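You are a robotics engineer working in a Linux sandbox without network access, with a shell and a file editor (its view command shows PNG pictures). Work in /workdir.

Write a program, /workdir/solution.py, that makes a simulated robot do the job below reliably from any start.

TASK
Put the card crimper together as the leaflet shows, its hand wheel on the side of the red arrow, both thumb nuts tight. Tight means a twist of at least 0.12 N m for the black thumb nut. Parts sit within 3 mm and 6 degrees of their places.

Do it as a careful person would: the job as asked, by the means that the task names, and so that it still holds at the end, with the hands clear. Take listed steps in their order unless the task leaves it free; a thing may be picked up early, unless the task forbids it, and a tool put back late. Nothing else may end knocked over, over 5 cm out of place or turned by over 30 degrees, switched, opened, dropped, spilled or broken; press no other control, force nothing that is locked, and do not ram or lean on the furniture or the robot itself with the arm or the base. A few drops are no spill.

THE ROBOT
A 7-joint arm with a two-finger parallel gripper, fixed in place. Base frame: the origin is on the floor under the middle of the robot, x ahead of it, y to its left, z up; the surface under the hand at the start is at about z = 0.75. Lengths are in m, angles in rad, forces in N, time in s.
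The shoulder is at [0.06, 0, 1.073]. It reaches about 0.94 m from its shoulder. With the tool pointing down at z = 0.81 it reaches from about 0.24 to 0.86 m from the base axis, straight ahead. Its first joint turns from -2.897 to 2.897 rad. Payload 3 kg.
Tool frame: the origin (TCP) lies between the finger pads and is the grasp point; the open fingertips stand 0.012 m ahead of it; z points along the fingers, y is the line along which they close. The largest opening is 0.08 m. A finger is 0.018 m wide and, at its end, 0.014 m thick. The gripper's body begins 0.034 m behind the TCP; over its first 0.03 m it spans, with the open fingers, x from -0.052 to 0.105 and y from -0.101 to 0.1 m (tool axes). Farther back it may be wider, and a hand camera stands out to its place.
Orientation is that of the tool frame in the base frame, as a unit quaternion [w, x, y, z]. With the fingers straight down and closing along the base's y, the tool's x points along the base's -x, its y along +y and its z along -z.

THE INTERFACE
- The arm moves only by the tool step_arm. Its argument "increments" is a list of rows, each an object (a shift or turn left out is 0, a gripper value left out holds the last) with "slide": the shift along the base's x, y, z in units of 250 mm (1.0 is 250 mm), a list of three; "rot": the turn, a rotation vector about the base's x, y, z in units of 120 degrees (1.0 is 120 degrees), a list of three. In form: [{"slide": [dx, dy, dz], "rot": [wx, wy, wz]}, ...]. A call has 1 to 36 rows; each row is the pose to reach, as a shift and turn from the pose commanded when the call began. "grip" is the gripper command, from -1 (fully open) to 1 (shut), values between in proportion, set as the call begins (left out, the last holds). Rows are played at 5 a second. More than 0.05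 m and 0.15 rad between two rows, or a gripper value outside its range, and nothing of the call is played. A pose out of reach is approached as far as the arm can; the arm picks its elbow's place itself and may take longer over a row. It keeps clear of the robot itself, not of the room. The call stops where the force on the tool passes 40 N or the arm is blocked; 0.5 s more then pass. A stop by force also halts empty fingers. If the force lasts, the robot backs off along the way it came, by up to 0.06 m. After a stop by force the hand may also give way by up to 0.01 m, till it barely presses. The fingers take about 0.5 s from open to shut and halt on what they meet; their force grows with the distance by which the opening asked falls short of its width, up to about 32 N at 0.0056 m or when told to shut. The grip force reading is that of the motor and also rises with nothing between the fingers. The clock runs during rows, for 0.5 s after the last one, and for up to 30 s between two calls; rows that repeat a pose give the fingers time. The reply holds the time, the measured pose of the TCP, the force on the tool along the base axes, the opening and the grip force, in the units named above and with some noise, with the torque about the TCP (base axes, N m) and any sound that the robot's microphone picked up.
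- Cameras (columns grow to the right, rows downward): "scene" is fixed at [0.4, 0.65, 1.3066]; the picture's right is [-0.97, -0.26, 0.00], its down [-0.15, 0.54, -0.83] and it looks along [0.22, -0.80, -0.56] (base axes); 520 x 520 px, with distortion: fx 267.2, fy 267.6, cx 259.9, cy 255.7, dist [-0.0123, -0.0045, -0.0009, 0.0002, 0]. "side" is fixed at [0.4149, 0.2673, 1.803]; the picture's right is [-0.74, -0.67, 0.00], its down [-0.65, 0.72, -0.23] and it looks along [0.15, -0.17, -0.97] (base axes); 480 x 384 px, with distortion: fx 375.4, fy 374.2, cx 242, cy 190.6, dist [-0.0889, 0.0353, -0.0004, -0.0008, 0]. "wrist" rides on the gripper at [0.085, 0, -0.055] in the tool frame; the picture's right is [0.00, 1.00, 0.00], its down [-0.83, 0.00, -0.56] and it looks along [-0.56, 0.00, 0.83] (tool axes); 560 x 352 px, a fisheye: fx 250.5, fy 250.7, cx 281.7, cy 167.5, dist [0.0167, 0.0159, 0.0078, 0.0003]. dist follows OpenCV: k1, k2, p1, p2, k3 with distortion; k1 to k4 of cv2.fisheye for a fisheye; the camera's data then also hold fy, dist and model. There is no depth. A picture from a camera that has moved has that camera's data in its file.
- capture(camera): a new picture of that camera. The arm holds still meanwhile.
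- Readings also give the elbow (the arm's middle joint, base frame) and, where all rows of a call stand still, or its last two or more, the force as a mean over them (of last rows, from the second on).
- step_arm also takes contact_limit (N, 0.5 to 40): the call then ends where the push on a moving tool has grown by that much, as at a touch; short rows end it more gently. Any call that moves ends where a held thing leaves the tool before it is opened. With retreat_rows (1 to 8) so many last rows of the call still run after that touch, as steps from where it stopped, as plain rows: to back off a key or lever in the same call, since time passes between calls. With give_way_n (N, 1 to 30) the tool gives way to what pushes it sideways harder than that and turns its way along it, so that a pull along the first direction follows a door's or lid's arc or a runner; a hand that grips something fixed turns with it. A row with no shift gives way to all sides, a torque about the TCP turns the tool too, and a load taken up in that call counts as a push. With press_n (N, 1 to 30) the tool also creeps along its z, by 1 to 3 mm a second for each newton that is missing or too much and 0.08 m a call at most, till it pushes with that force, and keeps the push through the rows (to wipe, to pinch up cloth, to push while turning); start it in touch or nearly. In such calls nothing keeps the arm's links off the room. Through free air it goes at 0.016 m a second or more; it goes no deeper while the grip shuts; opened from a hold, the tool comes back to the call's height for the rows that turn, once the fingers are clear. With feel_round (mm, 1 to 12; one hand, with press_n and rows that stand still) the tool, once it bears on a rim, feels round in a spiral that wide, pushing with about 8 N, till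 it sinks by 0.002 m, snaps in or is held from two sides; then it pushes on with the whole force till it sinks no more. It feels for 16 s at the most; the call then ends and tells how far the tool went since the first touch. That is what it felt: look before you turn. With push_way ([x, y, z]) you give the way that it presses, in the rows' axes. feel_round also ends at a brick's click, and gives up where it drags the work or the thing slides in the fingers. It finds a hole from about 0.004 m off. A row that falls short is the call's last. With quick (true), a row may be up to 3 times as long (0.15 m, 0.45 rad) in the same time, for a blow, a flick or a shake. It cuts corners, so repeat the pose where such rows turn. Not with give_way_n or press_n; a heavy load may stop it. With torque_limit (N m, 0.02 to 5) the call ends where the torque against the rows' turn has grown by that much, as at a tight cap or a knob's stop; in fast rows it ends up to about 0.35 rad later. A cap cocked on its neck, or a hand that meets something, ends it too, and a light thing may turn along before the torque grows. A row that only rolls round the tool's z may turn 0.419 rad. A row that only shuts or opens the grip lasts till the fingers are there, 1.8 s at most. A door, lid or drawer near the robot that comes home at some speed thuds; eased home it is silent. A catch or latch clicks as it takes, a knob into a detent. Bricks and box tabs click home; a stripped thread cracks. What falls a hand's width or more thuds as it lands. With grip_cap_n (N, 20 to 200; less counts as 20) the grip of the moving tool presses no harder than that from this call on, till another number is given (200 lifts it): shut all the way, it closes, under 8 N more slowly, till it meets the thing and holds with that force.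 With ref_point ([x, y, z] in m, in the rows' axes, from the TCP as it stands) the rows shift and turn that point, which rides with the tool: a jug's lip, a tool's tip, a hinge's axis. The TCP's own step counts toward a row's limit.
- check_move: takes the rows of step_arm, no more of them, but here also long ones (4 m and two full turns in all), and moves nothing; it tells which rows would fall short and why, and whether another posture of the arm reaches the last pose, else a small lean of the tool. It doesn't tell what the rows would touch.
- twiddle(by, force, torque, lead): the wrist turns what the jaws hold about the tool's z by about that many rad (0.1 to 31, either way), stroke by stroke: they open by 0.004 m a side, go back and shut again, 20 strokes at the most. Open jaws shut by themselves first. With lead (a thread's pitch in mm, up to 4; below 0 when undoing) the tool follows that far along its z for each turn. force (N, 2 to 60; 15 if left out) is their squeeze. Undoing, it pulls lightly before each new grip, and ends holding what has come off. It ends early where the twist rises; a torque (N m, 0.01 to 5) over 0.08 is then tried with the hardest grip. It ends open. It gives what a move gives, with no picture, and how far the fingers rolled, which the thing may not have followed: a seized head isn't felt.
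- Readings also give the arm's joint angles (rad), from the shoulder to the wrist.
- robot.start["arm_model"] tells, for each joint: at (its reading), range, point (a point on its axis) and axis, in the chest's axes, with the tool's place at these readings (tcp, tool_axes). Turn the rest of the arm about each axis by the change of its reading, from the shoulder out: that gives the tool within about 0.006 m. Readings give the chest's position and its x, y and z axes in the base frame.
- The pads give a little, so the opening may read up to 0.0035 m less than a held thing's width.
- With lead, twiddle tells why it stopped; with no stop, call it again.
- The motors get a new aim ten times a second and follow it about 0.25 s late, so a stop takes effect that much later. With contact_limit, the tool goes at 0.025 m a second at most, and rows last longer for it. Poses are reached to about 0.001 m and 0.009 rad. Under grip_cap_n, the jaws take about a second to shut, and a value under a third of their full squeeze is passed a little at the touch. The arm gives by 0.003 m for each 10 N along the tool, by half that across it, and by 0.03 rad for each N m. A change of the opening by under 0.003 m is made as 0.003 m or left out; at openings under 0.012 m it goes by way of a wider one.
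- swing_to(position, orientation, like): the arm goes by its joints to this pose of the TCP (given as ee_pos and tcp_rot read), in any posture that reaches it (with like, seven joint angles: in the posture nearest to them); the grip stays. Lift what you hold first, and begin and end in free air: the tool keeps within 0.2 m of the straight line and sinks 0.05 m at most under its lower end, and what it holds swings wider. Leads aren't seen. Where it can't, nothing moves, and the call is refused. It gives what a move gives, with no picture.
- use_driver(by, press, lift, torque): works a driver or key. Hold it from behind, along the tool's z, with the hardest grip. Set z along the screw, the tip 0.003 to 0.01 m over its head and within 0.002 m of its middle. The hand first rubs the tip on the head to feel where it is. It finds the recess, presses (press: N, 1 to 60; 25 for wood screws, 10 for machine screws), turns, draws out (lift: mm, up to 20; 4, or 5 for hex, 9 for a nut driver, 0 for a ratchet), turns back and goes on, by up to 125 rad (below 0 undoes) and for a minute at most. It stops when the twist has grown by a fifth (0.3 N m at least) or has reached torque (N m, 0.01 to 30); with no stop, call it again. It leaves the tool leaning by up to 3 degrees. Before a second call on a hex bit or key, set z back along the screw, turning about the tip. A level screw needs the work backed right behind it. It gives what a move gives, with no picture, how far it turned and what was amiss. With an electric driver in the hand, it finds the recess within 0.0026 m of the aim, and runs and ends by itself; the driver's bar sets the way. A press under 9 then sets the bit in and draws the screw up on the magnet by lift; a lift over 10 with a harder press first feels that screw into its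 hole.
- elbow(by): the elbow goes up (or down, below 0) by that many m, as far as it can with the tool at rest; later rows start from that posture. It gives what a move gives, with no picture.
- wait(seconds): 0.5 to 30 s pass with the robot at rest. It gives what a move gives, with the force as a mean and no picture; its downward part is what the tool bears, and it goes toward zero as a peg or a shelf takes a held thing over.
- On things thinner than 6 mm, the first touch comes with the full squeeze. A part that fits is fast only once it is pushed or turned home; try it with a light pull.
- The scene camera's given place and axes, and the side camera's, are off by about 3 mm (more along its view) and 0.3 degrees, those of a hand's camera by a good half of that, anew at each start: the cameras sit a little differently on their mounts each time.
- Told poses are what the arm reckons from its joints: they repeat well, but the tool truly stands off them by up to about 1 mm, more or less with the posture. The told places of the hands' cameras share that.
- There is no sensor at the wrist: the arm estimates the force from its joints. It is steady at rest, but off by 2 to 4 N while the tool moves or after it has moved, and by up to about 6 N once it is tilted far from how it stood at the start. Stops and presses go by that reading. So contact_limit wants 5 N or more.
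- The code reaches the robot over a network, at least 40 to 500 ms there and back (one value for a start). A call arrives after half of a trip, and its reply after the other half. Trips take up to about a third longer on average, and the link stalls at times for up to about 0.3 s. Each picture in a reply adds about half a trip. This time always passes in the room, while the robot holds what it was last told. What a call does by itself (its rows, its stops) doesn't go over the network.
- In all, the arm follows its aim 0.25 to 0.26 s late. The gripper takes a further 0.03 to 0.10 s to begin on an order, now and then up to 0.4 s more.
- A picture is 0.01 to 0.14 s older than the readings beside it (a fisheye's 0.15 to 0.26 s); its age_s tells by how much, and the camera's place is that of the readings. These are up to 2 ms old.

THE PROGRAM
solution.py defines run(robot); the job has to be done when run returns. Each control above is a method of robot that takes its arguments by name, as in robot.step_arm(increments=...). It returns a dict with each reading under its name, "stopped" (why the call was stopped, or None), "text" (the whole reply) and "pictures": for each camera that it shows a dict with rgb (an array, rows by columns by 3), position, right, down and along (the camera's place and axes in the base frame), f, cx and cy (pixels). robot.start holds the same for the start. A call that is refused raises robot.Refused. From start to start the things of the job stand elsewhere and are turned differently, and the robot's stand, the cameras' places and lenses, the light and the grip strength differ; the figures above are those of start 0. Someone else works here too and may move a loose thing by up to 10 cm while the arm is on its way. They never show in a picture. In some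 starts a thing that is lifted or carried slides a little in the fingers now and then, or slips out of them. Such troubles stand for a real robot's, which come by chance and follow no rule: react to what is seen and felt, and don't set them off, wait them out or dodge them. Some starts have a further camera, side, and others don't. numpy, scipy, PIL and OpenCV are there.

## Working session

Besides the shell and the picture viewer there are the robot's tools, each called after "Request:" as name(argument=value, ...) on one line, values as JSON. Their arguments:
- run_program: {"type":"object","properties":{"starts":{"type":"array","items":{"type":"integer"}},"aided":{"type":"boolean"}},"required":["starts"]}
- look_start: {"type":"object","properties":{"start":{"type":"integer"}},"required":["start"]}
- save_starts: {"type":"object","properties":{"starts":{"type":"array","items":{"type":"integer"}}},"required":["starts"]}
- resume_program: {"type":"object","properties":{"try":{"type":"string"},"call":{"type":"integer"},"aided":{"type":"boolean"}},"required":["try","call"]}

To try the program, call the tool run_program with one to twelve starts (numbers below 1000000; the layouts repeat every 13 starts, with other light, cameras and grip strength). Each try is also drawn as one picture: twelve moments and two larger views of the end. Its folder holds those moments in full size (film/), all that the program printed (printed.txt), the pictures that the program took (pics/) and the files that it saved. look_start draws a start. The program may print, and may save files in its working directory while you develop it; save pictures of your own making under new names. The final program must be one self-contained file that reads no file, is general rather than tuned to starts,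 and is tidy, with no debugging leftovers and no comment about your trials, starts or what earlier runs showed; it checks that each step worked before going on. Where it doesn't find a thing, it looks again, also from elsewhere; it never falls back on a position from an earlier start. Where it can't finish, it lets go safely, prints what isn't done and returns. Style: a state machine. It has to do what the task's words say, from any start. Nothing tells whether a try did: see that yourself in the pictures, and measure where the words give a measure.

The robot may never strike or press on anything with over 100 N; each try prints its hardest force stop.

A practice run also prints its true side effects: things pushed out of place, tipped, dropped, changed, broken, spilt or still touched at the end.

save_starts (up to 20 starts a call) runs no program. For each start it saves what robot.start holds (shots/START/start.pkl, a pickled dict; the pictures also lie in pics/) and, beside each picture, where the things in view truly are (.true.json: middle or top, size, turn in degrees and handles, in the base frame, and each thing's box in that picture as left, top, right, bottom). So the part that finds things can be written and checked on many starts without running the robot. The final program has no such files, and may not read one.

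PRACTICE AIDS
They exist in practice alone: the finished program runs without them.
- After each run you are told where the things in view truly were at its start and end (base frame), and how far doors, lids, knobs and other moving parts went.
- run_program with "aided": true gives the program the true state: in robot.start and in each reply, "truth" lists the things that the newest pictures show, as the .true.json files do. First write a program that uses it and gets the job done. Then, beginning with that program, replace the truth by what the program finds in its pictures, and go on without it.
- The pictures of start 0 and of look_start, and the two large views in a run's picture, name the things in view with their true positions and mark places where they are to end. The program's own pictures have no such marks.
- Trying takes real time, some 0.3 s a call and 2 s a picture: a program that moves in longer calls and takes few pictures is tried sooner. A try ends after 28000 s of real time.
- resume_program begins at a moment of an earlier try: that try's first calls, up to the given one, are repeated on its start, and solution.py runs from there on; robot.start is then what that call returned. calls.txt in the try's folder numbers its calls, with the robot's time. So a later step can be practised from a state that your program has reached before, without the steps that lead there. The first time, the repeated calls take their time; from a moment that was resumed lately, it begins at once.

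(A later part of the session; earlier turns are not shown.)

```bash
cd /workdir && sed -n 900,1400p solution.py
```

```text
        """Puts the cradle's posts and the bridge's battens on the boards that carry them."""
        for shape in (POSTS, BATTENS):
            ways = []
            for board, way in itertools.product(self.boards, (Pose(), HALF_TURN)):
                pose = board.pose @ way
                covered = any(np.linalg.norm(pose @ (0, 0.04, 0.021) - t.pose.p) < 0.015 for t in self.loose)
                edges = fit(shape, pose, best_views(views, pose.p, 0.08), self.loose, [1 * MM] * 6, (2, 1.5))[1]
                ways.append((edges + (covered and shape is BATTENS), pose))
            if ways:
                self.fittings.append(Thing(None, shape, max(ways, key=lambda way: way[0])[1]))


# ----------------------------------------------------------------------------
# The arm
# ----------------------------------------------------------------------------

DOWN = np.diag([-1.0, 1.0, -1.0])
WIDE_OPEN = 80 * MM
ARRIVAL = spreads(8, 8, 8, 4, 4, 4)
BOWL = unit(lattice(0.5, 3, [-1]))


def tool_axes(yaw, pitch=0.0):
    """Fingers down, the camera looking toward yaw; a positive pitch raises the camera."""
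    return turn(yaw * Z) @ turn(pitch * Y) @ DOWN


def insist(stopped):
    """A move that has to run to its end: its stop is a Trouble."""
    if stopped:
        raise Trouble(stopped)


class Kinematics:
    """The arm's joints, for many postures at once."""

    def __init__(self, start):
        model = start["arm_model"]
        chest = Pose(start["chest position"], np.array(start["chest axes"]).T)
        self.zero, self.range = np.array(model["at"]), np.array(model["range"])
        self.points, self.axes = chest @ model["point"], np.array(model["axis"]) @ chest.R.T
        self.tool = chest @ Pose(model["tcp"], np.array(model["tool_axes"]).T)
        self.shoulder = self.points[0]

    def forward(self, q):
        """The tool's places and orientations, and each joint's point and axis."""
        R, p = np.tile(np.eye(3), (len(q), 1, 1)), np.zeros((len(q), 3))
        points, axes = [], []
        for k, (point, axis) in enumerate(zip(self.points, self.axes)):
            points.append(R @ point + p)
            axes.append(R @ axis)
            R = R @ Rotation.from_rotvec(np.outer(q[:, k] - self.zero[k], unit(axis))).as_matrix()
            p = points[-1] - R @ point
        return R @ self.tool.p + p, R @ self.tool.R, np.stack(points, 1), np.stack(axes, 1)

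    def forearms(self, q):
        """For each posture, points under the wrist and forearm, as seen from the TCP.
        The more the tool slants, the more the elbow's unknown place can lower them."""
        p, R, points, axes = self.forward(q)
        wrist, side, upward = points[:, 5] - p, axes[:, 5], unit(points[:, 3] - points[:, 5])
        centres = np.stack([wrist, wrist + 0.08 * side, wrist + 0.07 * side + 0.1 * upward], 1)
        radii = 0.058 + 0.025 * np.hypot(R[:, 0, 2], R[:, 1, 2])
        return (centres[:, :, None] + radii[:, None, None, None] * BOWL).reshape(len(q), -1, 3)

    def solve(self, poses):
        """Elbow-up postures for tool poses, and the strain of each (inf if out of reach)."""
        p, R = np.array([t.p for t in poses]), np.array([t.R for t in poses])
        bearing = np.arctan2(p[:, 1] - self.shoulder[1], p[:, 0] - self.shoulder[0])
        yaw = np.arctan2(R[:, 1, 0] + R[:, 0, 1], R[:, 0, 0] - R[:, 1, 1]) + np.pi
        lo, hi = self.range.T
        middle = (lo[6] + hi[6]) / 2
        q = np.tile([0, 0.4, 0, 1.9, 0, 1.0, 0], (len(p), 1))
        q[:, 0], q[:, 6] = bearing, (bearing - yaw - middle + np.pi) % (2 * np.pi) - np.pi + middle
        ease = np.array([1, 1, 0.15, 1, 1, 1, 1])
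        for _ in range(30):
            at, axes_at, points, axes = self.forward(q)
            spin = Rotation.from_matrix(R @ axes_at.transpose(0, 2, 1)).as_rotvec()
            miss = np.hstack([p - at, 0.2 * spin])
            J = np.concatenate([np.cross(axes, at[:, None] - points), 0.2 * axes], 2) * ease[:, None]
            step = np.linalg.solve(J @ J.transpose(0, 2, 1) + 2e-4 * np.eye(7), J @ miss[..., None])
            q = np.clip(q + np.clip(step[..., 0] * ease, -0.4, 0.4), lo + 0.1, hi - 0.1)
            q[:, 3] = np.maximum(q[:, 3], 0.62)
        slack = np.minimum(q - lo, hi - q)
        strain = (np.sum(np.maximum(0.6 - slack, 0) ** 2, 1) * 6 + 0.3 * q[:, 4] ** 2 + q[:, 2] ** 2
                  + 4 * np.maximum(1.1 - q[:, 3], 0) ** 2)
        return q, np.where(np.linalg.norm(miss, axis=1) < 1.5 * MM, strain, np.inf)


class Arm:
    """Moves by measured poses, and keeps the newest readings."""

    def __init__(self, robot):
        self.robot, self.reading, self.shut = robot, robot.start, False
        self.kinematics = Kinematics(robot.start)

    @property
    def pose(self):
        w, x, y, z = self.reading["tcp_rot"]
        return Pose(self.reading["ee_pos"], Rotation.from_quat([x, y, z, w]).as_matrix())

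    @property
    def gap(self):
        return self.reading["finger_gap"]

    @property
    def joints(self):
        return np.array(self.reading["joint angles"])

    def call(self, control, **arguments):
        """Runs a control and returns why it stopped, if it did."""
        self.reading = getattr(self.robot, control)(**arguments)
        return self.reading["stopped"]

    def play(self, poses, **options):
        """Plays poses as rows, each taken as a shift and turn from the measured pose."""
        start = self.pose
        twists = [start.twist_to(pose) for pose in poses]
        rows = [{"slide": (t[:3] / 0.25).tolist(), "rot": (t[3:] / (120 * DEG)).tolist()} for t in twists]
        stopped = self.call("step_arm", increments=rows, **options)
        short = "press_n" not in options and np.abs(self.pose.twist_to(poses[-1]) / ARRIVAL).max() > 1
        return stopped or short and "the arm falls short of its aim"

    def line(self, target, stride=0.02, **options):
        """A straight move in rows of at most stride."""
        start = self.pose
        twist = start.twist_to(target)
        count = np.ceil(max(np.linalg.norm(twist[:3]) / stride, np.linalg.norm(twist[3:]) / 0.1, 1))
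        shares = np.linspace(0, 1, int(min(count, 36)) + 1)[1:]
        return self.play([start.twisted(twist * s) for s in shares], **options)

    def follow(self, path, pace):
        """Follows a dense path with a soft start and end."""
        steps = [a.twist_to(b) for a, b in zip(path, path[1:])]
        effort = [max(np.linalg.norm(t[:3]) / 0.045, np.linalg.norm(t[3:]) / 0.13) / pace for t in steps]
        marks = np.r_[0, np.cumsum(effort)]
        ramp = np.arange(1, int(np.ceil(marks[-1])) + 4)
        speed = np.minimum(np.minimum(ramp, ramp[::-1]) / 3, 1)
        rows = []
        for mark in np.cumsum(speed) / speed.sum() * marks[-1]:
            k = min(np.searchsorted(marks, mark, "right"), len(steps)) - 1
            rows.append(path[k].twisted(steps[k] * (mark - marks[k]) / (effort[k] + 1e-9)))
        while rows:
            turned = [np.linalg.norm(self.pose.twist_to(row)[3:]) > 2.8 for row in rows[:36]]
            count = turned.index(True) if any(turned) else len(turned)
            insist(self.play(rows[:count]))
            rows = rows[count:]

    def grip(self, gap):
        """Opens or shuts the fingers to gap with the tool at rest."""
        self.shut = gap == 0
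        return self.play([self.pose] * 3, grip=float(np.clip(1 - 2 * gap / WIDE_OPEN, -1, 1)))

    def rise(self, height):
        """Goes straight up to a height over the table, if the tool is under it."""
        lift = TABLE_Z + height - self.pose.p[2]
        if lift > 0:
            self.line(self.pose.shifted(lift * Z), 0.008)

    def route(self, target, relief, load=None):
        """A path from over the tool to over the target, just high enough to pass over everything."""
        start = self.pose
        (begin, goal), _ = self.kinematics.solve([start, target])
        swing = np.abs(goal - self.joints).max()
        shares = np.linspace(0, 1, 3 + int(max(swing / 0.08, np.linalg.norm(target.p - start.p) / 0.012)))
        if abs(begin[6] - self.joints[6]) > 2.5:
            begin = self.joints
        postures = begin + shares[:, None] * (goal - begin)
        turns = self.kinematics.forward(postures)[1]
        misses = turn_vector(start.R @ turns[0].T), turn_vector(target.R @ turns[-1].T)
        turns = [turn((1 - s) * misses[0] + s * misses[1]) @ R for s, R in zip(shares, turns)]
        hub = self.kinematics.shoulder
        ends = np.array([[heading(t.p - hub), np.hypot(*(t.p - hub)[:2]), t.p[2]] for t in (start, target)])
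        bearing, radius, height = (ends[0] + shares[:, None] * (ends[1] - ends[0])).T
        places = np.c_[hub[0] + radius * np.cos(bearing), hub[1] + radius * np.sin(bearing), height]
        skin = np.vstack([HAND_BODY_SKIN, finger_skin(round(self.gap, 3))] + ([] if load is None else [load]))
        needed = np.array([p[2] - relief.headroom(p + np.vstack([skin @ R.T, forearm]), 14 * MM)
                           for p, R, forearm in zip(places, turns, self.kinematics.forearms(postures))])
        top = int(np.argmax(needed))
        needed = np.r_[np.maximum.accumulate(needed[:top]), np.maximum.accumulate(needed[top:][::-1])[::-1]]
        travel = np.linalg.norm(np.diff(places[:, :2], axis=0), axis=1).sum() * shares
        ramps = np.max(needed[None] - np.maximum(np.abs(travel[:, None] - travel[None]) - 0.015, 0), axis=1)
        places[:, 2] = np.maximum(height, ramps)
        return [Pose(p, R) for p, R in zip(places, turns)]

    def travel(self, target, relief, load=None):
        """Goes to target over everything; out of and into a tight place it goes straight and slowly."""
        path = self.route(target, relief, load)
        if path[0].p[2] > self.pose.p[2] + 5 * MM:
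            insist(self.line(path[0], 0.012))
        tight = path[-1].p[2] > target.p[2] + 5 * MM
        self.follow([self.pose] + path + [target] * (not tight), 1.0 if load is None else 0.7)
        if tight:
            insist(self.line(target, 0.005, contact_limit=10))

    def tidy_elbow(self):
        """Brings a drifted elbow back up, where it leaves the arm most reach."""
        if abs(self.joints[2]) > 0.5:
            self.call("elbow", by=0.3)

    def unwind(self):
        """High in free air, undoes a twist of the shoulder's first and third joints against each other."""
        if abs(self.joints[2]) > 0.7:
            posture = self.kinematics.solve([self.pose])[0][0]
            insist(self.call("swing_to", position=self.reading["ee_pos"], orientation=self.reading["tcp_rot"],
                             like=posture.tolist()))


# ----------------------------------------------------------------------------
# The steps of the leaflet, and how to hold each part
# ----------------------------------------------------------------------------

ROLLERS = (WHEEL_KIND, PLAIN_KIND)
RELEASE, NEARLY_SHUT = 9 * MM, 3 * MM
EASY_REACH, NEAR = 0.775, 0.17
NO_MOVE = (np.inf, None, None, None)


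class Grasp:
    """The tool's pose in a part's axes, the width between the pads, and how awkward it is.
    In a rough grasp the part may turn as the fingers shut, so that they end closer together."""

    def __init__(self, pose, width, cost, rough=False):
        self.pose, self.width, self.cost, self.rough = pose, width * MM, cost, rough
        self.least = (9 if rough else width - 5) * MM


def top_grasps(width, yaws, pitches, heights, rolls=(0,), shifts=(0,), roll_cost=1 / 40):
    """Grasps from above; of each list, the first value is the best one."""
    grasps = []
    for yaw, pitch, height, roll, shift in itertools.product(yaws, pitches, heights, rolls, shifts):
        lean = turn(roll * DEG * X)
        cost = abs(pitch - pitches[0]) / 40 + abs(roll) * roll_cost + abs(height - heights[0]) / 6 + abs(shift) / 15
        grasps.append(Grasp(Pose(lean @ (shift, 0, height) * MM, lean @ tool_axes(yaw * DEG, pitch * DEG)), width, cost))
    return grasps


def spins(axis, degrees):
    return [Pose(R=turn(axis * angle * DEG)) for angle in degrees]


class Step:
    """A part, its seat in the frame, how far above the seat it comes free, the turns that
    leave it the same, and the grasps with which it can be put in. The slacks are
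    how far above the seat it may seem, by feel and by sight, when it is home."""

    def __init__(self, name, kind, seat, rise, turns, grasps):
        self.name, self.kind, self.seat, self.rise = name, kind, Pose(seat), rise * MM
        self.turns, self.grasps = turns, grasps
        self.felt_slack = (1.3 if kind is BLOCK_KIND else 2.5) * MM
        self.seen_slack = (7 if kind in ROLLERS else 2.2) * MM


def leaflet_steps():
    rolls = (0, -7, 7, -14, 14, -22, 22, -30, 30)
    by_body = top_grasps(36, (0, 180), (0, 12, 24, 36, -12), (3, 7), rolls, (0, -10, 10, -20, 20))
    by_flanges = top_grasps(23, (90, 270), (0, 10, 20, -10), (13, 15))
    across = top_grasps(56, (0, 180), (0, 12, 24, -12), (3, 6, 9), (0, -4, 4, -8, 8), (0, -15, 15, -30, 30), 1 / 4)
    by_rim = top_grasps(27, range(0, 360, 15), (0,), (7, 9, 11))
    either_way = spins(Z, (0, 180))
    steps = [Step("the hand wheel roller", WHEEL_KIND, Z * 43.6 * MM, 76.4, spins(X, rolls), by_body),
             Step("the plain roller", PLAIN_KIND, Z * 79.8 * MM, 40.2,
                  [a @ b for a in either_way for b in spins(X, rolls)], by_body)]
    steps += [Step("a brass block", BLOCK_KIND, np.array([70 * s, 0, 101]) * MM, 16, either_way, by_flanges)
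              for s in SIDES]
    steps += [Step("the bridge", BRIDGE_KIND, Z * 121 * MM, 25, either_way, across)]
    steps += [Step("a thumb nut", NUT_KIND, stud_place(s) + Z * 134.5 * MM, 15, spins(Z, range(0, 360, 30)), by_rim)
              for s in SIDES]
    return steps


BY_PRONG = [Grasp(spin @ Pose((70 * MM, -18 * MM, height * MM), tool_axes(yaw * DEG, pitch * DEG)), 16, abs(pitch) / 40)
            for spin in spins(Z, (0, 180)) for yaw in (90, 270) for pitch in (0, 10, -10) for height in (100, 104)]


def upright(thing):
    """Turns a round part about its own axis, which can't be seen, so that its top is up."""
    x, _, z = thing.pose.R.T
    if thing.kind in ROLLERS:
        y = unit(np.cross(Z, x))
        thing.pose = Pose(thing.pose.p, np.array([x, y, np.cross(x, y)]).T)
    elif thing.kind is NUT_KIND and abs(z[2]) < 0.999:
        x = unit(np.cross(Z, z))
        thing.pose = Pose(thing.pose.p, np.array([x, np.cross(z, x), z]).T)


def misfit(part, seat):
    """The shift of a part from its seat, and its lean."""
    axes = (0,) if part.kind in ROLLERS else (2,) if part.kind is NUT_KIND else (0, 2)
    return part.pose.p - seat.p, max(angle_between(part.pose.R[:, k], seat.R[:, k]) for k in axes)


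def locate_over(step, seat, views, others):
    """The pose of a part that is on its seat or has stuck above it, and its merit."""
    shape = step.kind.shape
    heights = np.outer(np.arange(0, step.rise + 6 * MM, 2 * MM), Z)
    leans = [seat.twisted(np.r_[0, 0, 0, np.cross(Z, seat.R[:, 0]) * lean * DEG]) for lean in range(-24, 25, 6)]
    tries = [(max(scores), pose.shifted(heights[np.argmax(scores)])) for pose in leans
             for scores in [agreement(shape, pose, views, others, heights, 1 * MM)]]
    results = []
    for start, bonus in ((seat, 0.05), (max(tries, key=lambda t: t[0])[1], 0)):
        pose, found = fit(shape, start, views, others, spreads(3, 3, 3, 3, 3, 3))
        results.append((pose, merit(shape, pose, views, others, found) + bonus))
    return max(results, key=lambda result: result[1])


def pinches(kind):
    """Where a part can be pinched, in its own axes: the middle and the width
    in mm, the line along which the fingers close, and a cost."""
    if kind is NUT_KIND:
        return [(2.5 * Z, 27, spin.R[:, 0], 0) for spin in spins(Z, range(0, 180, 15))] + [(0 * Z, 17, Z, 0.5)]
    if kind is BLOCK_KIND:
        return [(6.5 * Z, 23, X, 0), (6.5 * Z, 18.6, Y, 0.2), (0 * Z, 30, Z, 0.5)]
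    if kind is BRIDGE_KIND:
        return [(shift * X, 56, Y, abs(shift) / 25) for shift in range(-60, 61, 15)]
    return [(shift * X, 36, spin.R[:, 1], abs(shift) / 15)
            for shift in range(-45, 46, 15) for spin in spins(X, range(-30, 31, 10))]


def slanted_grasps(part):
    """Grasps about every line through the part that is level enough, at every slant."""
    grasps = []
    pitches = range(-40, 61, 5 if part.kind.small else 10)
    for (middle, width, axis, cost), sign in itertools.product(pinches(part.kind), SIDES):
        y = part.pose.R @ axis * sign
        if abs(y[2]) < 0.55:
            x = unit(np.cross(y, -Z))
            for pitch, lift in itertools.product(pitches, (0, 3, 6, 8)):
                R = np.array([x, y, np.cross(x, y)]).T @ turn(pitch * DEG * Y)
                tool = Pose(part.pose @ (middle * MM) + (lift * Z - 3 * R[:, 2]) * MM, R)
                grasps.append(Grasp(part.pose.inv @ tool, width, cost + lift / 8 + abs(pitch) / 100 + 2 * abs(y[2])))
    return grasps


def tip_poses(frame):
    """Tool poses at every slant, in line with the frame, with the fingers' lowest edge at the origin."""
    return [Pose(R=frame.pose.R @ tool_axes(yaw * DEG, pitch * DEG)) @ Pose(np.array([9 * np.sign(pitch), 0, -12]) * MM)
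            for yaw in range(0, 360, 15) for pitch in range(-40, 66, 5)]


def rough_grasps(part, frame):
    """Pinches with the pads' lowest corners, for a small part that lies close by the frame."""
    middle = part.pose @ part.shape.solids[0].mid
    skin = part.pose @ part.shape.skin - middle
    depths = np.linspace(skin[:, 2].min() + 3 * MM, -3 * MM, 3)
    grasps = []
    for tip, (rank, depth) in itertools.product(tip_poses(frame), enumerate(depths)):
        across = skin @ tip.R[:, 1]
        tool = tip.shifted(middle + depth * Z + tip.R[:, 1] * (across.max() + across.min()) / 2)
        grasps.append(Grasp(part.pose.inv @ tool, np.ptp(across) / MM, rank / 3 + 1 + tip.R[2, 2], True))
    return grasps


def attitudes(part, grasp):
    """How a part that is so held can be set down: pairs of a cost and an orientation.
    A fallen one is righted (by half, if it is overturned) or left about as it lies."""
    hinge = (part.pose @ grasp.pose).R[:, 1]
    level = unit(hinge * [1, 1, 0])
    R = shortest_turn(hinge, level) @ part.pose.R
    tilt = np.arctan2(np.cross(R[:, 2], Z) @ level, R[2, 2])
    overturned = abs(tilt) > 120 * DEG
    leans = (0,) if not part.kind.small else (0, 8, 16, 24) if part.kind is NUT_KIND and not overturned else (0, 5, 10)
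    turns = [(lean / 15, tilt - np.sign(tilt) * (90 * overturned + lean) * DEG) for lean in leans]
    if grasp.rough or abs(R[:, 2] @ level) > 0.7:
        turns = []
    turns += [(6 + abs(lean) / 15, lean * DEG) for lean in ((0, -15, 15) if part.kind.small else (0,))]
    return [(cost, turn(level * angle) @ R) for cost, angle in turns]


class Planner:
    """Chooses tool poses that the arm reaches and at which the hand touches nothing."""

    PLAYS = np.array([16, 10, 6]) * MM

    def __init__(self, kinematics, world):
        self.kinematics, self.world = kinematics, world

    @staticmethod
    def crowding(tool, gaps, relief):
        """0 where the hand has room to spare, more where it is tight, inf where it would touch."""
        tips = tool @ np.vstack([finger_skin(round(gap, 3)) for gap in gaps])
        body = tool @ HAND_BODY_SKIN
        cost = 0.0
        for points, margins in ((tips, (3, 2, 1)), (body, (12, 5, 2))):
            cost += next((c for c, m in zip((0, 0.4, 1.2), margins) if relief.headroom(points, m * MM) > 0), np.inf)
            if np.isinf(cost):
                break
        return cost

    def strains(self, tools, headway, relief):
        """The arm's strain at each tool pose or so far above it; inf where the forearm would touch."""
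        (q, low), (_, high) = (self.kinematics.solve([t.shifted(up * Z) for t in tools]) for up in (0, headway))
        forearms = np.array([t.p for t in tools])[:, None] + self.kinematics.forearms(q)
        return np.where(relief.headroom(forearms, 10 * MM) > 0, np.maximum(low, high), np.inf)

    def picks(self, part, grasps):
        """Yields the grasps that can be taken: cost, grasp and opening, the best first."""
        tools = [part.pose @ grasp.pose for grasp in grasps]
        around, bare = self.world.relief(part.pose.p), self.world.relief(part.pose.p, part)
        costs = self.strains(tools, 0.05, around) + [grasp.cost for grasp in grasps]
        queue = sorted((cost, k, None) for k, cost in enumerate(costs) if np.isfinite(cost))
        while queue:
            cost, k, opening = heapq.heappop(queue)
            if opening:
                yield cost, grasps[k], opening
            elif np.isfinite(self.crowding(tools[k], [grasps[k].width], bare)):
                tight, opening = min((self.crowding(tools[k], [gap], around) + 0.3 * rank, gap)
                                     for rank, gap in enumerate(grasps[k].width + self.PLAYS))
                if np.isfinite(tight):
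                    heapq.heappush(queue, (cost + tight, k, opening))

    def best_move(self, picks, goals_for, relief, headway, best=NO_MOVE):
        """The best pick together with a goal for the part: (cost, grasp, opening, goal)."""
        for cost, grasp, opening in picks:
            if cost >= best[0]:
                break
            goals = [(c, goal) for c, goal in goals_for(grasp) if cost + c < best[0]]
            if not goals:
                continue
            tools = [goal @ grasp.pose for _, goal in goals]
            totals = cost + self.strains(tools, headway, relief) + [c for c, _ in goals]
            for k in np.argsort(totals):
                if totals[k] >= best[0]:
                    break
                total = totals[k] + self.crowding(tools[k], [grasp.width, grasp.width + RELEASE], relief)
                if total < best[0]:
                    best = (total, grasp, opening, goals[k][1])
        return best

    def assembly(self, part, step):
        """How to take the part and put it on its seat in one go."""
        seat = self.world.frame.pose @ step.seat

        def goals_for(grasp):
            goals = [seat @ spin for spin in step.turns]
            return [(abs((goal @ grasp.pose).R[2, 1]) * 4, goal) for goal in goals]

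        return self.best_move(self.picks(part, step.grasps), goals_for,
                              self.world.relief(seat.p, part), step.rise + 0.04)

    def free_places(self, part, shunned):
        """Flat, roomy places on the table or a board, clear of the shunned ones: for each
        of the best, the turns about the vertical with which the part fits there."""
        world = self.world
        relief = world.relief(without=part)
        row = np.array([thing.pose.p for thing in [world.frame] + world.boards])
        places = np.vstack([lattice(0.02, 8, [0]) + centre for centre in row])
        places[:, 2] = relief.top(places, 0)
        reach = np.linalg.norm((places - self.kinematics.shoulder)[:, :2], axis=1)
        good = (places[:, 2] < TABLE_Z + 0.01) & (reach > 0.36) & (reach < 0.74)
        good &= np.linalg.norm(places[:, None] - row, axis=2).min(1) < NEAR
        for centre, radius in shunned:
            good &= np.linalg.norm(places - centre, axis=1) > radius
        places, reach, turns = places[good], reach[good], spins(Z, range(0, 360, 30))
        footprint = (part.shape.skin @ part.pose.R.T)[::len(part.shape.skin) // 80] * (1.4 if part.kind.small else 1)
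        covered = places[:, None, None] + np.array([spin @ footprint for spin in turns])
        fits = np.all(np.abs([relief.top(covered, r) - places[:, 2:, None] for r in (0, 0.016)]) < 1 * MM, (0, 3))
        cost = np.linalg.norm(places - part.pose.p, axis=1) * 3 + 12 * np.maximum(np.abs(reach - 0.56) - 0.1, 0)
        cost += sum(np.minimum(relief.top(places, r) - places[:, 2], 0.04) * 12 for r in (0.06, 0.09, 0.12))
        chosen = []
        for k in np.argsort(cost):
            if len(chosen) < 3 and fits[k].any() and all(np.linalg.norm(places[k] - p) > 0.06 for p, _ in chosen):
                chosen.append((places[k], list(itertools.compress(turns, fits[k]))))
        return chosen

    def shifting(self, part, grasps, shunned):
        """How to take a part that is fallen, far off or in the way, and set it down better."""
        picks = self.picks(part, grasps)
        best = NO_MOVE
        for place, turns in self.free_places(part, shunned):

            def goals_for(grasp):
                goals = []
                for cost, R in attitudes(part, grasp):
                    if (R @ grasp.pose.R)[2, 2] < -0.5:
                        lowest = (part.shape.skin @ R[2]).min()
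                        goals += [(cost, Pose(place - lowest * Z, spin.R @ R)) for spin in turns]
                return goals

            picks, anew = itertools.tee(picks)
            best = self.best_move(anew, goals_for, self.world.relief(place, part), 0.05, best)
        return best

    def drag(self, part):
        """A tool pose with the fingertips on a hemmed-in part, and a free shift to more room; or None."""
        world, frame = self.world, self.world.frame
        relief, skin = world.relief(part.pose.p, part), part.pose @ part.shape.skin
        top = part.pose @ part.shape.solids[0].mid * [1, 1, 0] + skin[:, 2].max() * Z
        tools = [tip.shifted(top) for tip in tip_poses(frame)]
        costs = self.strains(tools, 0.05, relief) + [1 + t.R[2, 2] + self.crowding(t, [NEARLY_SHUT], relief) for t in tools]
        tools = [tools[k] for k in np.argsort(costs) if np.isfinite(costs[k])]

        def cramp(shift):
            return sum(min(relief.top(top + shift, r) - TABLE_Z, 0.1) for r in (0.03, 0.05, 0.07, 0.09, 0.11))

        shifts = [frame.pose.R @ (spin @ X) * length
                  for spin in spins(Z, range(0, 360, 15)) for length in (0.04, 0.07, 0.1, 0.13)]
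        for shift in sorted(shifts, key=lambda shift: cramp(shift) + 0.5 * np.linalg.norm(shift)):
            way = np.linspace(0, shift, 2 + int(np.linalg.norm(shift) / 0.012))[1:]
            if cramp(shift) > cramp(0) - 0.02 or np.linalg.norm(top + shift - frame.pose.p) > NEAR:
                continue
            if any(t.shape.distance(t.pose.inv @ (skin + way[:, None] + 3 * MM * Z)).min() < -1 * MM
```

```bash
cd /workdir && sed -n 1400,1881p solution.py
```

```text
            if any(t.shape.distance(t.pose.inv @ (skin + way[:, None] + 3 * MM * Z)).min() < -1 * MM
                   for t in world.things(part)):
                continue
            for tool in tools:
                stages = [tool.shifted(step) for step in way[::-1]]
                if (all(np.isfinite(self.crowding(stage, [NEARLY_SHUT], relief)) for stage in stages)
                        and np.isfinite(self.strains(stages, 0.05, relief)).all()):
                    return tool, shift
        return None

    def haul(self):
        """A short, free shift that brings the frame's far stud well within reach; None if it is there."""
        frame, hub = self.world.frame, self.kinematics.shoulder
        studs = frame.pose @ [stud_place(side) for side in SIDES]
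        relief = self.world.relief(without=frame)
        base = frame.pose @ FRAME.solids[0].skin(0.01)
        inward = unit((hub - frame.pose.p) * [1, 1, 0])
        if np.linalg.norm((studs - hub)[:, :2], axis=1).max() > EASY_REACH:
            for length, spin in itertools.product((0.04, 0.03, 0.02), spins(Z, (0, 15, -15, 30, -30))):
                shift = spin @ inward * length
                if relief.top(np.linspace(base, base + shift, 5)[1:], 4 * MM).max() < TABLE_Z + 1 * MM:
                    return shift
        return None

    def viewpoint(self, place, distance, yaw, pitch, relief, hiders=()):
        """A tool pose from which the camera looks at the place, as near the wish as may be."""
        bearing = heading(place - self.kinematics.shoulder)
        tools, costs = [], []
        for farther, aside, lower in itertools.product((0, 0.03, 0.06, 0.1), (0, 1, -1, 2, -2, 3, -3), (0, 1, -1, 2, -2, 3)):
            axes = tool_axes(bearing + (yaw + 15 * aside) * DEG, (pitch - 10 * lower) * DEG) @ CAMERA_MOUNT.R
            tools.append(Pose(place - (distance + farther) * axes[:, 2], axes) @ CAMERA_MOUNT.inv)
            costs.append(farther * 12 + abs(aside) * 0.4 + abs(lower) * 0.3)
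        costs = costs + self.kinematics.solve(tools)[1]
        best = (np.inf, None)
        for k in np.argsort(costs):
            if costs[k] >= best[0]:
                break
            if relief.headroom(tools[k] @ np.vstack([HAND_BODY_SKIN, finger_skin(WIDE_OPEN)]), 14 * MM) > 0:
                eye = tools[k] @ CAMERA_MOUNT.p
                sight = place + lattice(8 * MM, 1, [4 * MM]) - eye
                hidden = sum(np.mean(t.shape.cast(t.pose.inv @ eye, unit(sight) @ t.pose.R)[0]
                                     < np.linalg.norm(sight, axis=1)) for t in hiders)
                best = min(best, (costs[k] + 4 * hidden, tools[k]), key=lambda b: b[0])
        return best[1]



# ----------------------------------------------------------------------------
# The job, as a state machine: each state is a method that returns the next one
# ----------------------------------------------------------------------------

FIRM_HOLD = spreads(0.6, 0.3, 0.25, 0.4, 0.25, 0.4)
SLID_HOLD = spreads(10, 1, 5, 2, 15, 2)
OVER_STUDS = STUD_TOP + 0.03
PLAY_OF_SEAT, LEAN_OF_SEAT = 3.5 * MM, 10 * DEG
THREAD_PITCH_MM, THREAD_LENGTH, NUT_TORQUE = 1.0, 7 * MM, 0.25
AWKWARD, MOST_SHIFTS, MOST_TROUBLES = 5, 8, 20


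class Job:
    def __init__(self, robot):
        self.robot, self.arm, self.world = robot, Arm(robot), World()
        self.camera = Camera(robot.start["pictures"]["wrist"])
        self.planner = Planner(self.arm.kinematics, self.world)
        self.steps, self.sweep_views, self.pairs = leaflet_steps(), [], []
        self.part = self.held = self.grasp = self.opening = self.goal = self.seat = None
        self.first_held, self.hold_views = None, []
        self.hemmed_in = []
        self.troubles = self.retries = self.shifts = 0
        self.shifting = self.placed = self.hauled = self.tight = self.finished = False

    def run(self):
        state = self.sweep
        while state:
            try:
                state = state()
            except (Trouble, self.robot.Refused, ValueError, ArithmeticError) as trouble:
                print(f"{state.__name__}: {trouble}")
                self.troubles += 1
                state = self.recover if self.troubles <= MOST_TROUBLES + 2 else self.report

    @property
    def step(self):
        return self.steps[min(len(self.world.mounted), len(self.steps) - 1)]

    # -- Moving and looking --------------------------------------------------

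    def travel(self, tool):
        """Goes to a tool pose over everything on the table, with what is held."""
        carrying = self.held is not None
        load = self.held @ self.part.shape.skin if carrying else None
        self.arm.travel(tool, self.world.relief(without=self.part if carrying else None), load)

    def look(self):
        picture = self.robot.capture(camera="wrist")["pictures"]["wrist"]
        return View(self.camera, picture, self.arm.pose.p, self.arm.gap)

    def look_at(self, place, distance, wishes, target=None):
        """Views of a place from several sides, each wish a yaw and a pitch in degrees."""
        views, relief = [], self.world.relief()
        self.arm.grip(WIDE_OPEN)
        self.arm.tidy_elbow()
        for yaw, pitch in wishes:
            tool = self.planner.viewpoint(place, distance, yaw, pitch, relief, self.world.things(target))
            if tool is not None:
                self.travel(tool)
                views.append(self.look())
        if not views:
            raise Trouble("the camera can't be brought to the place")
        return views

    def station(self, bearing, radius, pitch):
        """A tool pose high over the table."""
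        hub = self.arm.kinematics.shoulder
        return Pose(hub * [1, 1, 0] + (radius * np.cos(bearing), radius * np.sin(bearing), TABLE_Z + 0.31),
                    tool_axes(bearing, pitch * DEG))

    def in_turn(self, bearings):
        """The bearings, beginning at the end that is nearer to the hand."""
        here = heading(self.arm.pose.p - self.arm.kinematics.shoulder)
        return bearings if here < np.mean(bearings) else bearings[::-1]

    # -- Finding the things --------------------------------------------------

    def sweep(self):
        """Looks round the whole table for the frame."""
        self.arm.grip(WIDE_OPEN)
        self.sweep_views = []
        for bearing in self.in_turn((np.arange(-60, 91, 30) - 10 * (self.troubles % 3)) * DEG):
            self.travel(self.station(bearing, 0.52, 5))
            self.sweep_views.append(self.look())
            self.arm.unwind()
        self.world.find_frame(self.sweep_views)
        return self.overview

    def overview(self):
        """Looks over all that stands round the frame; after a trouble, from other places."""
        reach = self.world.frame.pose.p - self.arm.kinematics.shoulder
        nearer, pitch = ((0, -6), (0.05, 0), (0, 6), (0.1, -6))[self.troubles % 4]
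        radius = np.clip(np.hypot(*reach[:2]), 0.6, 0.7) - nearer
        self.arm.grip(WIDE_OPEN)
        self.pairs = []
        for bearing in self.in_turn(heading(reach) + np.linspace(-0.36, 0.36, 4) / (radius + nearer)):
            tool = self.station(bearing, radius, pitch)
            self.pairs.append([])
            for side in self.in_turn(bearing + np.array([-1, 1]) * 0.03) - bearing:
                self.travel(tool.shifted(side * tool.R[:, 1]))
                self.pairs[-1].append(self.look())
            self.arm.unwind()
        self.world.find_leaflet(self.pairs)
        if not self.sweep_views:
            self.world.find_frame(sum(self.pairs, []))
        return self.calibrate

    def calibrate(self):
        """Measures the frame from all sides, which also shows how the camera sits on the hand."""
        world = self.world
        views = self.look_at(world.frame.pose.p + 0.06 * Z, 0.24, ((-85, 5), (0, 20), (90, -5), (165, 10)), world.frame)
        world.measure_frame(views, self.camera)
        if self.placed:
            return self.verify
        if self.pairs:
            world.take_stock(views + self.sweep_views + sum(self.pairs, []), self.pairs)
            self.sweep_views, self.pairs = [], []
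        return self.choose if self.hauled else self.haul

    def haul(self):
        """Draws a frame that stands at the end of the arm's reach a little nearer, by a prong."""
        arm, world = self.arm, self.world
        shift = self.planner.haul()
        pick = shift is not None and next(self.planner.picks(world.frame, BY_PRONG), None)
        if not pick:
            return self.choose
        self.part, (_, self.grasp, self.opening) = world.frame, pick
        self.approach()
        self.hauled = True
        stopped = arm.line(arm.pose.shifted(shift), 2 * MM)
        world.move_frame(arm.pose @ self.grasp.pose.inv)
        insist(stopped)
        arm.grip(self.opening)
        arm.rise(OVER_STUDS)
        return self.calibrate

    def wanted(self):
        """The loose parts that the next step can use, the most upright first."""
        parts = [thing for thing in self.world.loose if thing.kind is self.step.kind]
        return sorted(parts, key=lambda part: -part.pose.R[2, 2])

    def choose(self):
        """Chooses the next part or, if the hand has no room to take any, one that is in the way."""
        wanted, name = self.wanted(), self.step.kind.name
        if not wanted:
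            raise Trouble(f"no {name} is to be seen")
        gaps = {thing: min(thing.shape.distance(thing.pose.inv @ part.pose @ part.shape.skin).min() for part in wanted)
                for thing in self.world.loose if thing not in wanted}
        neighbours = [thing for thing in sorted(gaps, key=gaps.get) if gaps[thing] < 0.1]
        self.part = next((thing for thing in wanted + neighbours if thing not in self.hemmed_in), None)
        return self.examine if self.part else self.drag

    def drag(self):
        """Draws a part that can't be taken out of its tight place, with the fingertips on its top."""
        arm, name = self.arm, self.step.kind.name
        plan = self.shifts < MOST_SHIFTS and next(filter(None, map(self.planner.drag, self.wanted())), None)
        if not plan:
            raise Trouble(f"the hand has no room to take the {name}")
        tool, shift = plan
        self.shifts += 1
        arm.grip(NEARLY_SHUT)
        self.travel(tool.shifted(8 * MM * Z))
        if not arm.line(tool.shifted(-5 * MM * Z), 1 * MM, contact_limit=6):
            raise Trouble(f"the fingers do not meet the {name}")
        arm.play([arm.pose.shifted(step - 2 * MM * Z) for step in np.linspace(0, shift, 30)])
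        arm.rise(OVER_STUDS)
        return self.overview

    def examine(self):
        """Looks closely at the part and plans how to take it: to its seat, or first to a better place."""
        part, kind, planner = self.part, self.part.kind, self.planner
        views = self.look_at(part.pose.p, 0.15 + 0.7 * kind.shape.radius, ((-40, 5), (40, 5)), part)
        pose, merit = measure(kind, part.pose, views, self.world.things(part))
        if merit < 0.42:
            self.world.mirages.append((kind, part.pose.p))
            raise Trouble(f"the {kind.name} is not where it was seen")
        part.pose = pose
        upright(part)
        move = planner.assembly(part, self.step) if kind is self.step.kind else NO_MOVE
        self.shifting, self.retries = False, 0
        if move[0] > AWKWARD and self.shifts < MOST_SHIFTS:
            shunned = [(thing.pose.p, 0.2) for thing in self.wanted() if kind is not self.step.kind]
            shunned.append((part.pose.p, 0.04))
            aside = planner.shifting(part, slanted_grasps(part), shunned)
            if aside is NO_MOVE and move is NO_MOVE and kind.small:
                aside = planner.shifting(part, rough_grasps(part, self.world.frame), shunned)
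            self.shifting = aside[0] + 3 * (1 + self.shifts) < move[0]
            move = aside if self.shifting else move
        if move is NO_MOVE:
            self.hemmed_in.append(part)
            return self.choose
        _, self.grasp, self.opening, self.goal = move
        self.seat = self.step.seat if self.shifting else self.world.frame.pose.inv @ self.goal
        return self.pick

    # -- Handling a part -----------------------------------------------------

    def approach(self):
        """Shuts the fingers on the part, after a last look from just above it."""
        arm, part, grasp = self.arm, self.part, self.grasp
        arm.grip(self.opening)
        self.travel((part.pose @ grasp.pose).shifted(0.04 * Z))
        views, others = [self.look()], self.world.things(part)
        pose, found = fit(part.shape, part.pose, views, others, spreads(2, 2, 0.3, 0.5, 0.5, 1))
        if found < 0.48 and merit(part.shape, pose, views, others, found) < 0.38:
            raise Trouble(f"the {part.kind.name} has moved")
        part.pose = pose
        tool = pose @ grasp.pose
        insist(arm.line(tool.shifted(0.025 * Z), 0.008))
        insist(arm.line(tool, 0.003, contact_limit=8))
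        arm.grip(0)
        if not grasp.least < arm.gap < grasp.width + 2 * MM:
            raise Trouble(f"the fingers did not shut on the {part.kind.name}")

    def pick(self):
        """Takes the part and lifts it."""
        arm = self.arm
        self.approach()
        self.held = arm.pose.inv @ self.part.pose
        self.held.p[1] = self.grasp.pose.inv.p[1]
        self.first_held, self.hold_views, self.hemmed_in = self.held, [], []
        arm.line(arm.pose.shifted(0.03 * Z), 0.006)
        self.feel_hold()
        return self.set_down if self.shifting else self.align

    def feel_hold(self):
        if self.arm.gap < self.grasp.least:
            raise Trouble(f"the {self.part.kind.name} has slipped out")

    def check_hold(self, view):
        """Measures how the part sits in the fingers: as it did, or slid to a new place."""
        self.feel_hold()
        shape, newest = self.part.shape, [view.in_hand()]
        pads = [Thing(None, Shape(fingers(self.arm.gap + 2 * MM)), Pose())]
        slid = self.held
        for step in (3 * MM, 1 * MM):
            turns = [Pose(R=turn(Y * k * step * 20)) @ slid for k in range(-3, 4)]
            slid = best_try(shape, turns, lattice(step, 4, [0])[:, [0, 2, 1]], step / 2, newest, pads)[0][1]
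        kept, found = fit(shape, self.held, self.hold_views + newest, pads, FIRM_HOLD, (4, 3, 2, 1.5), prior=self.first_held)
        results = [(kept, 0.04)] + [(fit(shape, start, newest, pads, SLID_HOLD, (6, 4, 3, 2, 1.5), prior=kept)[0], 0)
                                    for start in (kept, slid)]
        scores = [rate(shape, pose, newest, pads) + bonus for pose, bonus in results]
        best = 0 if found > 0.9 and max(scores) < 0.5 else int(np.argmax(scores))
        if scores[best] < 0.4 and found < 0.85:
            raise Trouble(f"the {self.part.kind.name} sits askew in the fingers")
        self.held = results[best][0]
        if best > 0:
            self.first_held, self.hold_views = self.held, []
        self.hold_views += newest
        view.hide(shape, view.tool @ self.held)

    def check_frame(self, views, hiders=()):
        if not self.world.follow_frame(views, hiders):
            self.retries = 2
            raise Trouble("the frame has moved")

    def tool_at(self, above):
        """The tool's pose that holds the part so far above its seat."""
        return (self.world.frame.pose @ self.seat).shifted(above * Z) @ self.held.inv

    def above_seat(self):
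        return self.arm.pose.p[2] - self.tool_at(0).p[2]

    def align(self):
        """Measures the frame and the part from both sides of the seat, then from just over it."""
        arm = self.arm
        clear = STUD_TOP + 0.018 - (self.seat @ self.part.shape.skin)[:, 2].min()
        high = self.tool_at(clear)
        sides = [high.shifted(side * 0.085 * unit(high.R[:, 1] * [1, 1, 0])) for side in SIDES]
        views = []
        for tool in sorted(sides, key=lambda tool: np.linalg.norm(tool.p - arm.pose.p)):
            if np.isfinite(arm.kinematics.solve([tool])[1][0]):
                self.travel(tool)
                views.append(self.look())
                self.check_hold(views[-1])
        if views:
            self.check_frame(views)
        self.travel(self.tool_at(clear))
        arm.line(self.tool_at(self.step.rise + 6 * MM), 0.004, contact_limit=8)
        views.append(self.look())
        self.check_hold(views[-1])
        self.check_frame(views)
        return self.insert

    def insert(self):
        """Lowers the part onto its seat (a nut onto its thread), feeling round where it catches."""
        arm, step = self.arm, self.step
        for _ in range(3):
            arm.line(self.tool_at(step.rise + 2 * MM), 0.002)
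            miss = arm.pose.twist_to(self.tool_at(step.rise + 2 * MM))
            if np.linalg.norm(miss[:2]) + np.linalg.norm(miss[3:]) * self.part.shape.radius < 0.35 * MM:
                break
        rest = THREAD_LENGTH * (step.kind is NUT_KIND)
        aside, snags = np.zeros(3), 0
        while snags < 3:
            goal = self.tool_at(max(self.above_seat() - 0.05, rest - 3 * MM)).shifted(aside)
            stopped = arm.line(goal, 1.5 * MM, contact_limit=7)
            self.feel_hold()
            snagged = stopped or arm.pose.p[2] > goal.p[2] + 3 * MM
            if snagged and self.above_seat() > rest + step.felt_slack:
                arm.play([arm.pose] * 3, press_n=8, feel_round=3, push_way=[0, 0, -1])
                self.feel_hold()
                aside, snags = (arm.pose.p - self.tool_at(0).p) * [1, 1, 0], snags + 1
            if self.above_seat() < rest + step.felt_slack + (snags > 0) * MM:
                return self.screw if step.kind is NUT_KIND else self.release
        raise Trouble(f"{step.name} does not go in")

    def tighten(self):
        """Turns the nut between the fingers down till it takes the torque; tells whether it did."""
        for torque in NUT_TORQUE * np.array([1, 1, 1, 1, 0.75, 0.75]):
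            stopped = self.arm.call("twiddle", by=25, force=20, torque=torque, lead=THREAD_PITCH_MM)
            self.arm.shut = False
            if stopped:
                return "torque" in stopped
        return False

    def screw(self):
        """Screws the nut down its stud."""
        self.part.pose, self.held, self.placed = self.world.frame.pose @ self.seat, None, True
        self.tight = self.tighten()
        self.arm.rise(OVER_STUDS)
        return self.verify

    def let_go(self, height):
        """Opens the fingers a little and draws them straight up."""
        self.part.pose, self.held = self.arm.pose @ self.held, None
        self.arm.grip(self.grasp.width + RELEASE)
        self.arm.rise(height)

    def release(self):
        self.placed = True
        self.let_go(OVER_STUDS)
        return self.verify

    def set_down(self):
        """Sets the part down at the goal, which is a place on the table or a board."""
        arm = self.arm
        self.travel((self.goal @ self.held.inv).shifted(0.025 * Z))
        if self.shifting and not self.grasp.rough:
            self.check_hold(self.look())
        tool = self.goal @ self.held.inv
        arm.line(tool.shifted(4 * MM * Z), 0.003, contact_limit=8)
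        arm.line(tool.shifted(-0.5 * MM * Z), 1 * MM, contact_limit=5)
        self.let_go(tool.p[2] - TABLE_Z + 0.04)
        self.shifts += self.shifting
        return self.choose if self.shifting else self.recover

    # -- Checking the work ---------------------------------------------------

    def verify(self):
        """Looks whether the part that has left the hand sits on its seat."""
        world, part, step = self.world, self.part, self.step
        part.pose = world.frame.pose @ self.seat
        views = self.look_at(part.pose.p, 0.16 + 0.6 * part.shape.radius, ((-45, 10), (45, 10)), part)
        self.check_frame(views, [part])
        seat, self.placed = world.frame.pose @ self.seat, False
        part.pose, merit = locate_over(step, seat, views, [world.frame] + world.mounted)
        shift, lean = misfit(part, seat)
        if merit < 0.45:
            raise Trouble(f"{step.name} is not at its seat")
        over_seat = np.linalg.norm(shift[:2]) < PLAY_OF_SEAT
        if over_seat and shift[2] < step.seen_slack and lean < LEAN_OF_SEAT and (step.kind is not NUT_KIND or self.tight):
            part.pose, self.shifts = seat, 0
            world.loose.remove(part)
            world.mounted.append(part)
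            return self.choose if len(world.mounted) < len(self.steps) else self.retighten
        print(f"verify: {step.name} is not home")
        self.troubles += 1
        if self.troubles > MOST_TROUBLES:
            return self.recover
        if step.kind is NUT_KIND and over_seat and shift[2] < THREAD_LENGTH + 3 * MM:
            self.placed, self.tight = True, False
            self.straddle(Pose(seat.p + shift[2] * Z, seat.R))
            return self.screw
        return self.examine

    def straddle(self, nut):
        """Brings the open fingers down round a nut that is on its stud."""
        tools = [Pose(nut.p + 9 * MM * Z, tool_axes(yaw * DEG)) for yaw in range(0, 360, 15)]
        tool = tools[np.argmin(self.arm.kinematics.solve(tools)[1])]
        self.travel(tool.shifted(0.04 * Z))
        self.arm.grip(44 * MM)
        insist(self.arm.line(tool, 0.003, contact_limit=8))

    def retighten(self):
        """Tries the torque of the first nut again, now that the second bears on the bridge."""
        self.straddle(self.world.mounted[-2].pose)
        if not self.tighten():
            raise Trouble("the first thumb nut does not take the torque")
        self.finished = True
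        self.arm.rise(0.3)
        return self.report

    def report(self):
        if self.finished:
            print("The crimper is together and both thumb nuts are tight.")
        else:
            left = [f"fitting {step.name}" for step in self.steps[len(self.world.mounted):]]
            print("Not done: " + ", ".join(left + ["the last check of the thumb nuts"]))

    # -- After a trouble -----------------------------------------------------

    def recover(self):
        """Tries again with a part that is still held, else frees the hand and looks anew."""
        arm, world = self.arm, self.world
        arm.call("wait", seconds=1)
        was_carrying = self.held is not None
        if was_carrying and arm.gap > self.grasp.least:
            self.retries += 1
            if self.retries <= 3:
                arm.rise(0.06 if self.shifting else OVER_STUDS + 0.02)
                if self.retries < 3 and self.troubles <= MOST_TROUBLES and not self.shifting:
                    return self.align
                self.goal, self.shifting = self.part.pose, False
                return self.set_down
        self.held = None
        if arm.shut:
            arm.grip(max(arm.gap, self.grasp.width) + RELEASE)
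        arm.rise(OVER_STUDS + 0.02)
        if self.troubles > MOST_TROUBLES:
            return self.report
        if abs(arm.joints[2]) > np.pi / 2:
            arm.rise(0.36)
            arm.unwind()
        if len(world.mounted) == len(self.steps):
            return self.retighten
        if was_carrying and self.part.kind is self.step.kind:
            if np.linalg.norm((arm.pose.p - world.frame.pose @ self.seat.p)[:2]) < 0.04:
                self.placed, self.tight = True, False
                return self.verify
        return self.sweep if world.frame is None or self.troubles % 3 == 0 else self.overview


def run(robot):
    Job(robot).run()
```

```bash
cd /workdir && awk 'length > 120 {print FILENAME":"FNR": "$0}' src/*.py; head -5 src/m0_geom.py; tail -5 src/m4_plan.py | cat -A | tail -5; head -4 src/m5_job.py | cat -A; cp solution.py /tmp/final_before.py; grep -n "import" src/*.py
```

```text
src/dev_collect.py:13:             k=[k for k in seen if k[0]==t['name'] and ('nut' not in k[0] and 'block' not in k[0] or np.linalg.norm(np.array(seen[k]['centre'])-t['centre'])<0.01)]
src/dev_collect.py:24:     f=get('crimper frame')[0]; F=Pose(f['centre'][:2]+[0.75],turn(Z*f['yaw']*DEG)); things.append(Thing('frame',FRAME,F))
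src/dev_collect.py:30:             things.append(Thing('x',Shape([box((-s[0],s[0]),(-s[1],s[1]),(-s[2],s[2]))],0.01),Pose(t['centre'],turn(Z*t.get('yaw',0)*DEG))))
src/dev_drag.py:8:     if k in DROP['done'] and k not in DRAGGED and self.part.kind is self.step.kind and self.part.kind not in ROLLERS and self.troubles:
src/dev_drag.py:11:             print('FORCED DRAG',self.part.kind.name,(self.world.frame.pose.inv@self.part.pose.p*1000).round(),self.part.pose.R[:,2])
src/dev_drop.py:7:     if DROP['rng'] is None: DROP['rng']=np.random.default_rng(int(abs(self.world.frame.pose.p[0] if self.world.frame else 0)*1e7)) if self.world.frame else None
src/dev_drop.py:14:             print('FORCED DROP',self.part.kind.name,cut,len(path),(self.world.frame.pose.inv@(self.arm.pose@self.held).p*1000).round())
src/dev_log.py:14:                 s.log.append(dict(pic=p,reading={k:v for k,v in s.last.items() if k not in('pictures','truth')},truth=r.get('truth'),tag=TAG[0],n=s.n))
src/dev_log.py:17:                 if r['stopped'] or name in('twiddle','elbow') or 'press_n' in kw or 'sound' in r['text']: print('   [%d %s]'%(s.n,name),r['stopped'],{k:v for k,v in r.items() if k not in('pictures','truth','text','stopped','elbow','chest position','chest axes','tcp_rot')})
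src/dev_log.py:20:     def save(s): _pickle.dump(dict(log=s.log,start={k:v for k,v in s.start.items() if k!='pictures'}),open('log.pkl','wb'))
src/dev_log.py:22: ARM_MODEL={'at': [-0.02356, -0.50475, -0.01972, 2.73703, -0.01169, 0.90897, -0.03368], 'range': [[-2.86234, 2.86234], [-1.72788, 1.72788], [-2.86234, 2.86234], [0.10472, 3.03687], [-2.86234, 2.86234], [-0.57596, 3.12414], [-3.64774, 2.07694]], 'point': [[0.06, 0.0, 0.0], [0.06, 0.0, 0.0], [-0.0928, 0.0036, 0.2766], [-0.0206, 0.0003, 0.3165], [0.3328, -0.0125, 0.1457], [0.3328, -0.0125, 0.1457], [0.4208, -0.0154, 0.0387]], 'axis': [[0.0, 0.0, 1.0], [0.0235, 0.9997, 0.0], [-0.4835, 0.0114, 0.8753], [0.0407, 0.9991, 0.0095], [0.7887, -0.0263, -0.6143], [0.0336, 0.9994, 0.0004], [0.0004, 0.0003, -1.0]], 'tcp': [0.4209, -0.0154, -0.0613], 'tool_axes': [[-1.0, -0.0001, -0.0004], [-0.0001, 1.0, 0.0003], [0.0004, 0.0003, -1.0]]}
src/dev_run.py:29:             if snd or (r['stopped'] and 'contact_limit' not in kw and name!='twiddle') or 'press_n' in kw: print('   [%d %s]'%(s.n,name),r['stopped'],snd,{k:v for k,v in r.items() if k not in('pictures','truth','text','stopped','elbow','chest position','chest axes','tcp_rot','ee_pos','t','joint angles','gripper_force')})
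src/dev_run.py:34:     print('%s [call %d, t %.0f, cpu %.0f]'%(state.__name__.upper(),COUNT[0],COUNT[1],_time.process_time()-T0),job.arm.joints.round(2) if state.__name__ in('pick','align','insert') else '')
src/dev_swing.py:10:             u(self); show('  after'); _b.print('  ',(a.twist_to(self.pose)*1000).round(1),self.reading['text'].splitlines()[-4:-2])
src/m2b_find.py:122:     poses = [rest.shifted(np.r_[place[:2], floors[0]] - by_wheel * rest.R @ shape.solids[-1].mid) for rest in kind.rests]
src/m2c_world.py:68:         print('   found', found, merit(FRAME, pose, views, self.mounted, found), 'mount', CAMERA_MOUNT.twist_to(camera.mount) * 1000)
src/m2c_world.py:85:             yield from itertools.islice((p for p in aloft if np.all(np.abs(self.frame.pose.inv @ p) < (0.13, 0.04, 1))), 2)
src/m4_plan.py:28:         grasps.append(Grasp(Pose(lean @ (shift, 0, height) * MM, lean @ tool_axes(yaw * DEG, pitch * DEG)), width, cost))
src/m4_plan.py:285:         costs = self.strains(tools, 0.05, relief) + [1 + t.R[2, 2] + self.crowding(t, [NEARLY_SHUT], relief) for t in tools]
src/m4_plan.py:325:         for farther, aside, lower in itertools.product((0, 0.03, 0.06, 0.1), (0, 1, -1, 2, -2, 3, -3), (0, 1, -1, 2, -2, 3)):
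src/m5_job.py:200:         print('   plan', round(move[0], 2), self.shifting, self.grasp.pose.p * 1000, self.grasp.pose.R[:, 2], self.opening, self.goal.p)
src/m5_job.py:248:         kept, found = fit(shape, self.held, self.hold_views + newest, pads, FIRM_HOLD, (4, 3, 2, 1.5), prior=self.first_held)
src/m5_job.py:376:         if over_seat and shift[2] < step.seen_slack and lean < LEAN_OF_SEAT and (step.kind is not NUT_KIND or self.tight):
import copy
import functools
import heapq
import itertools

                hidden = sum(np.mean(t.shape.cast(t.pose.inv @ eye, unit(sight) @ t.pose.R)[0]$
                                     < np.linalg.norm(sight, axis=1)) for t in hiders)$
                best = min(best, (costs[k] + 4 * hidden, tools[k]), key=lambda b: b[0])$
        return best[1]$
$
$
$
# ----------------------------------------------------------------------------$
# The job, as a state machine: each state is a method that returns the next one$
src/dev_log.py:3:import pickle as _pickle, time as _time, zlib as _zlib
src/dev_run.py:3:import sys as _sys, io as _io, builtins as _b, pickle as _pickle, time as _time, traceback as _tb
src/m0_geom.py:1:import copy
src/m0_geom.py:2:import functools
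src/m0_geom.py:3:import heapq
src/m0_geom.py:4:import itertools
src/m0_geom.py:6:import cv2
src/m0_geom.py:7:import numpy as np
src/m0_geom.py:8:from scipy.spatial.transform import Rotation
```

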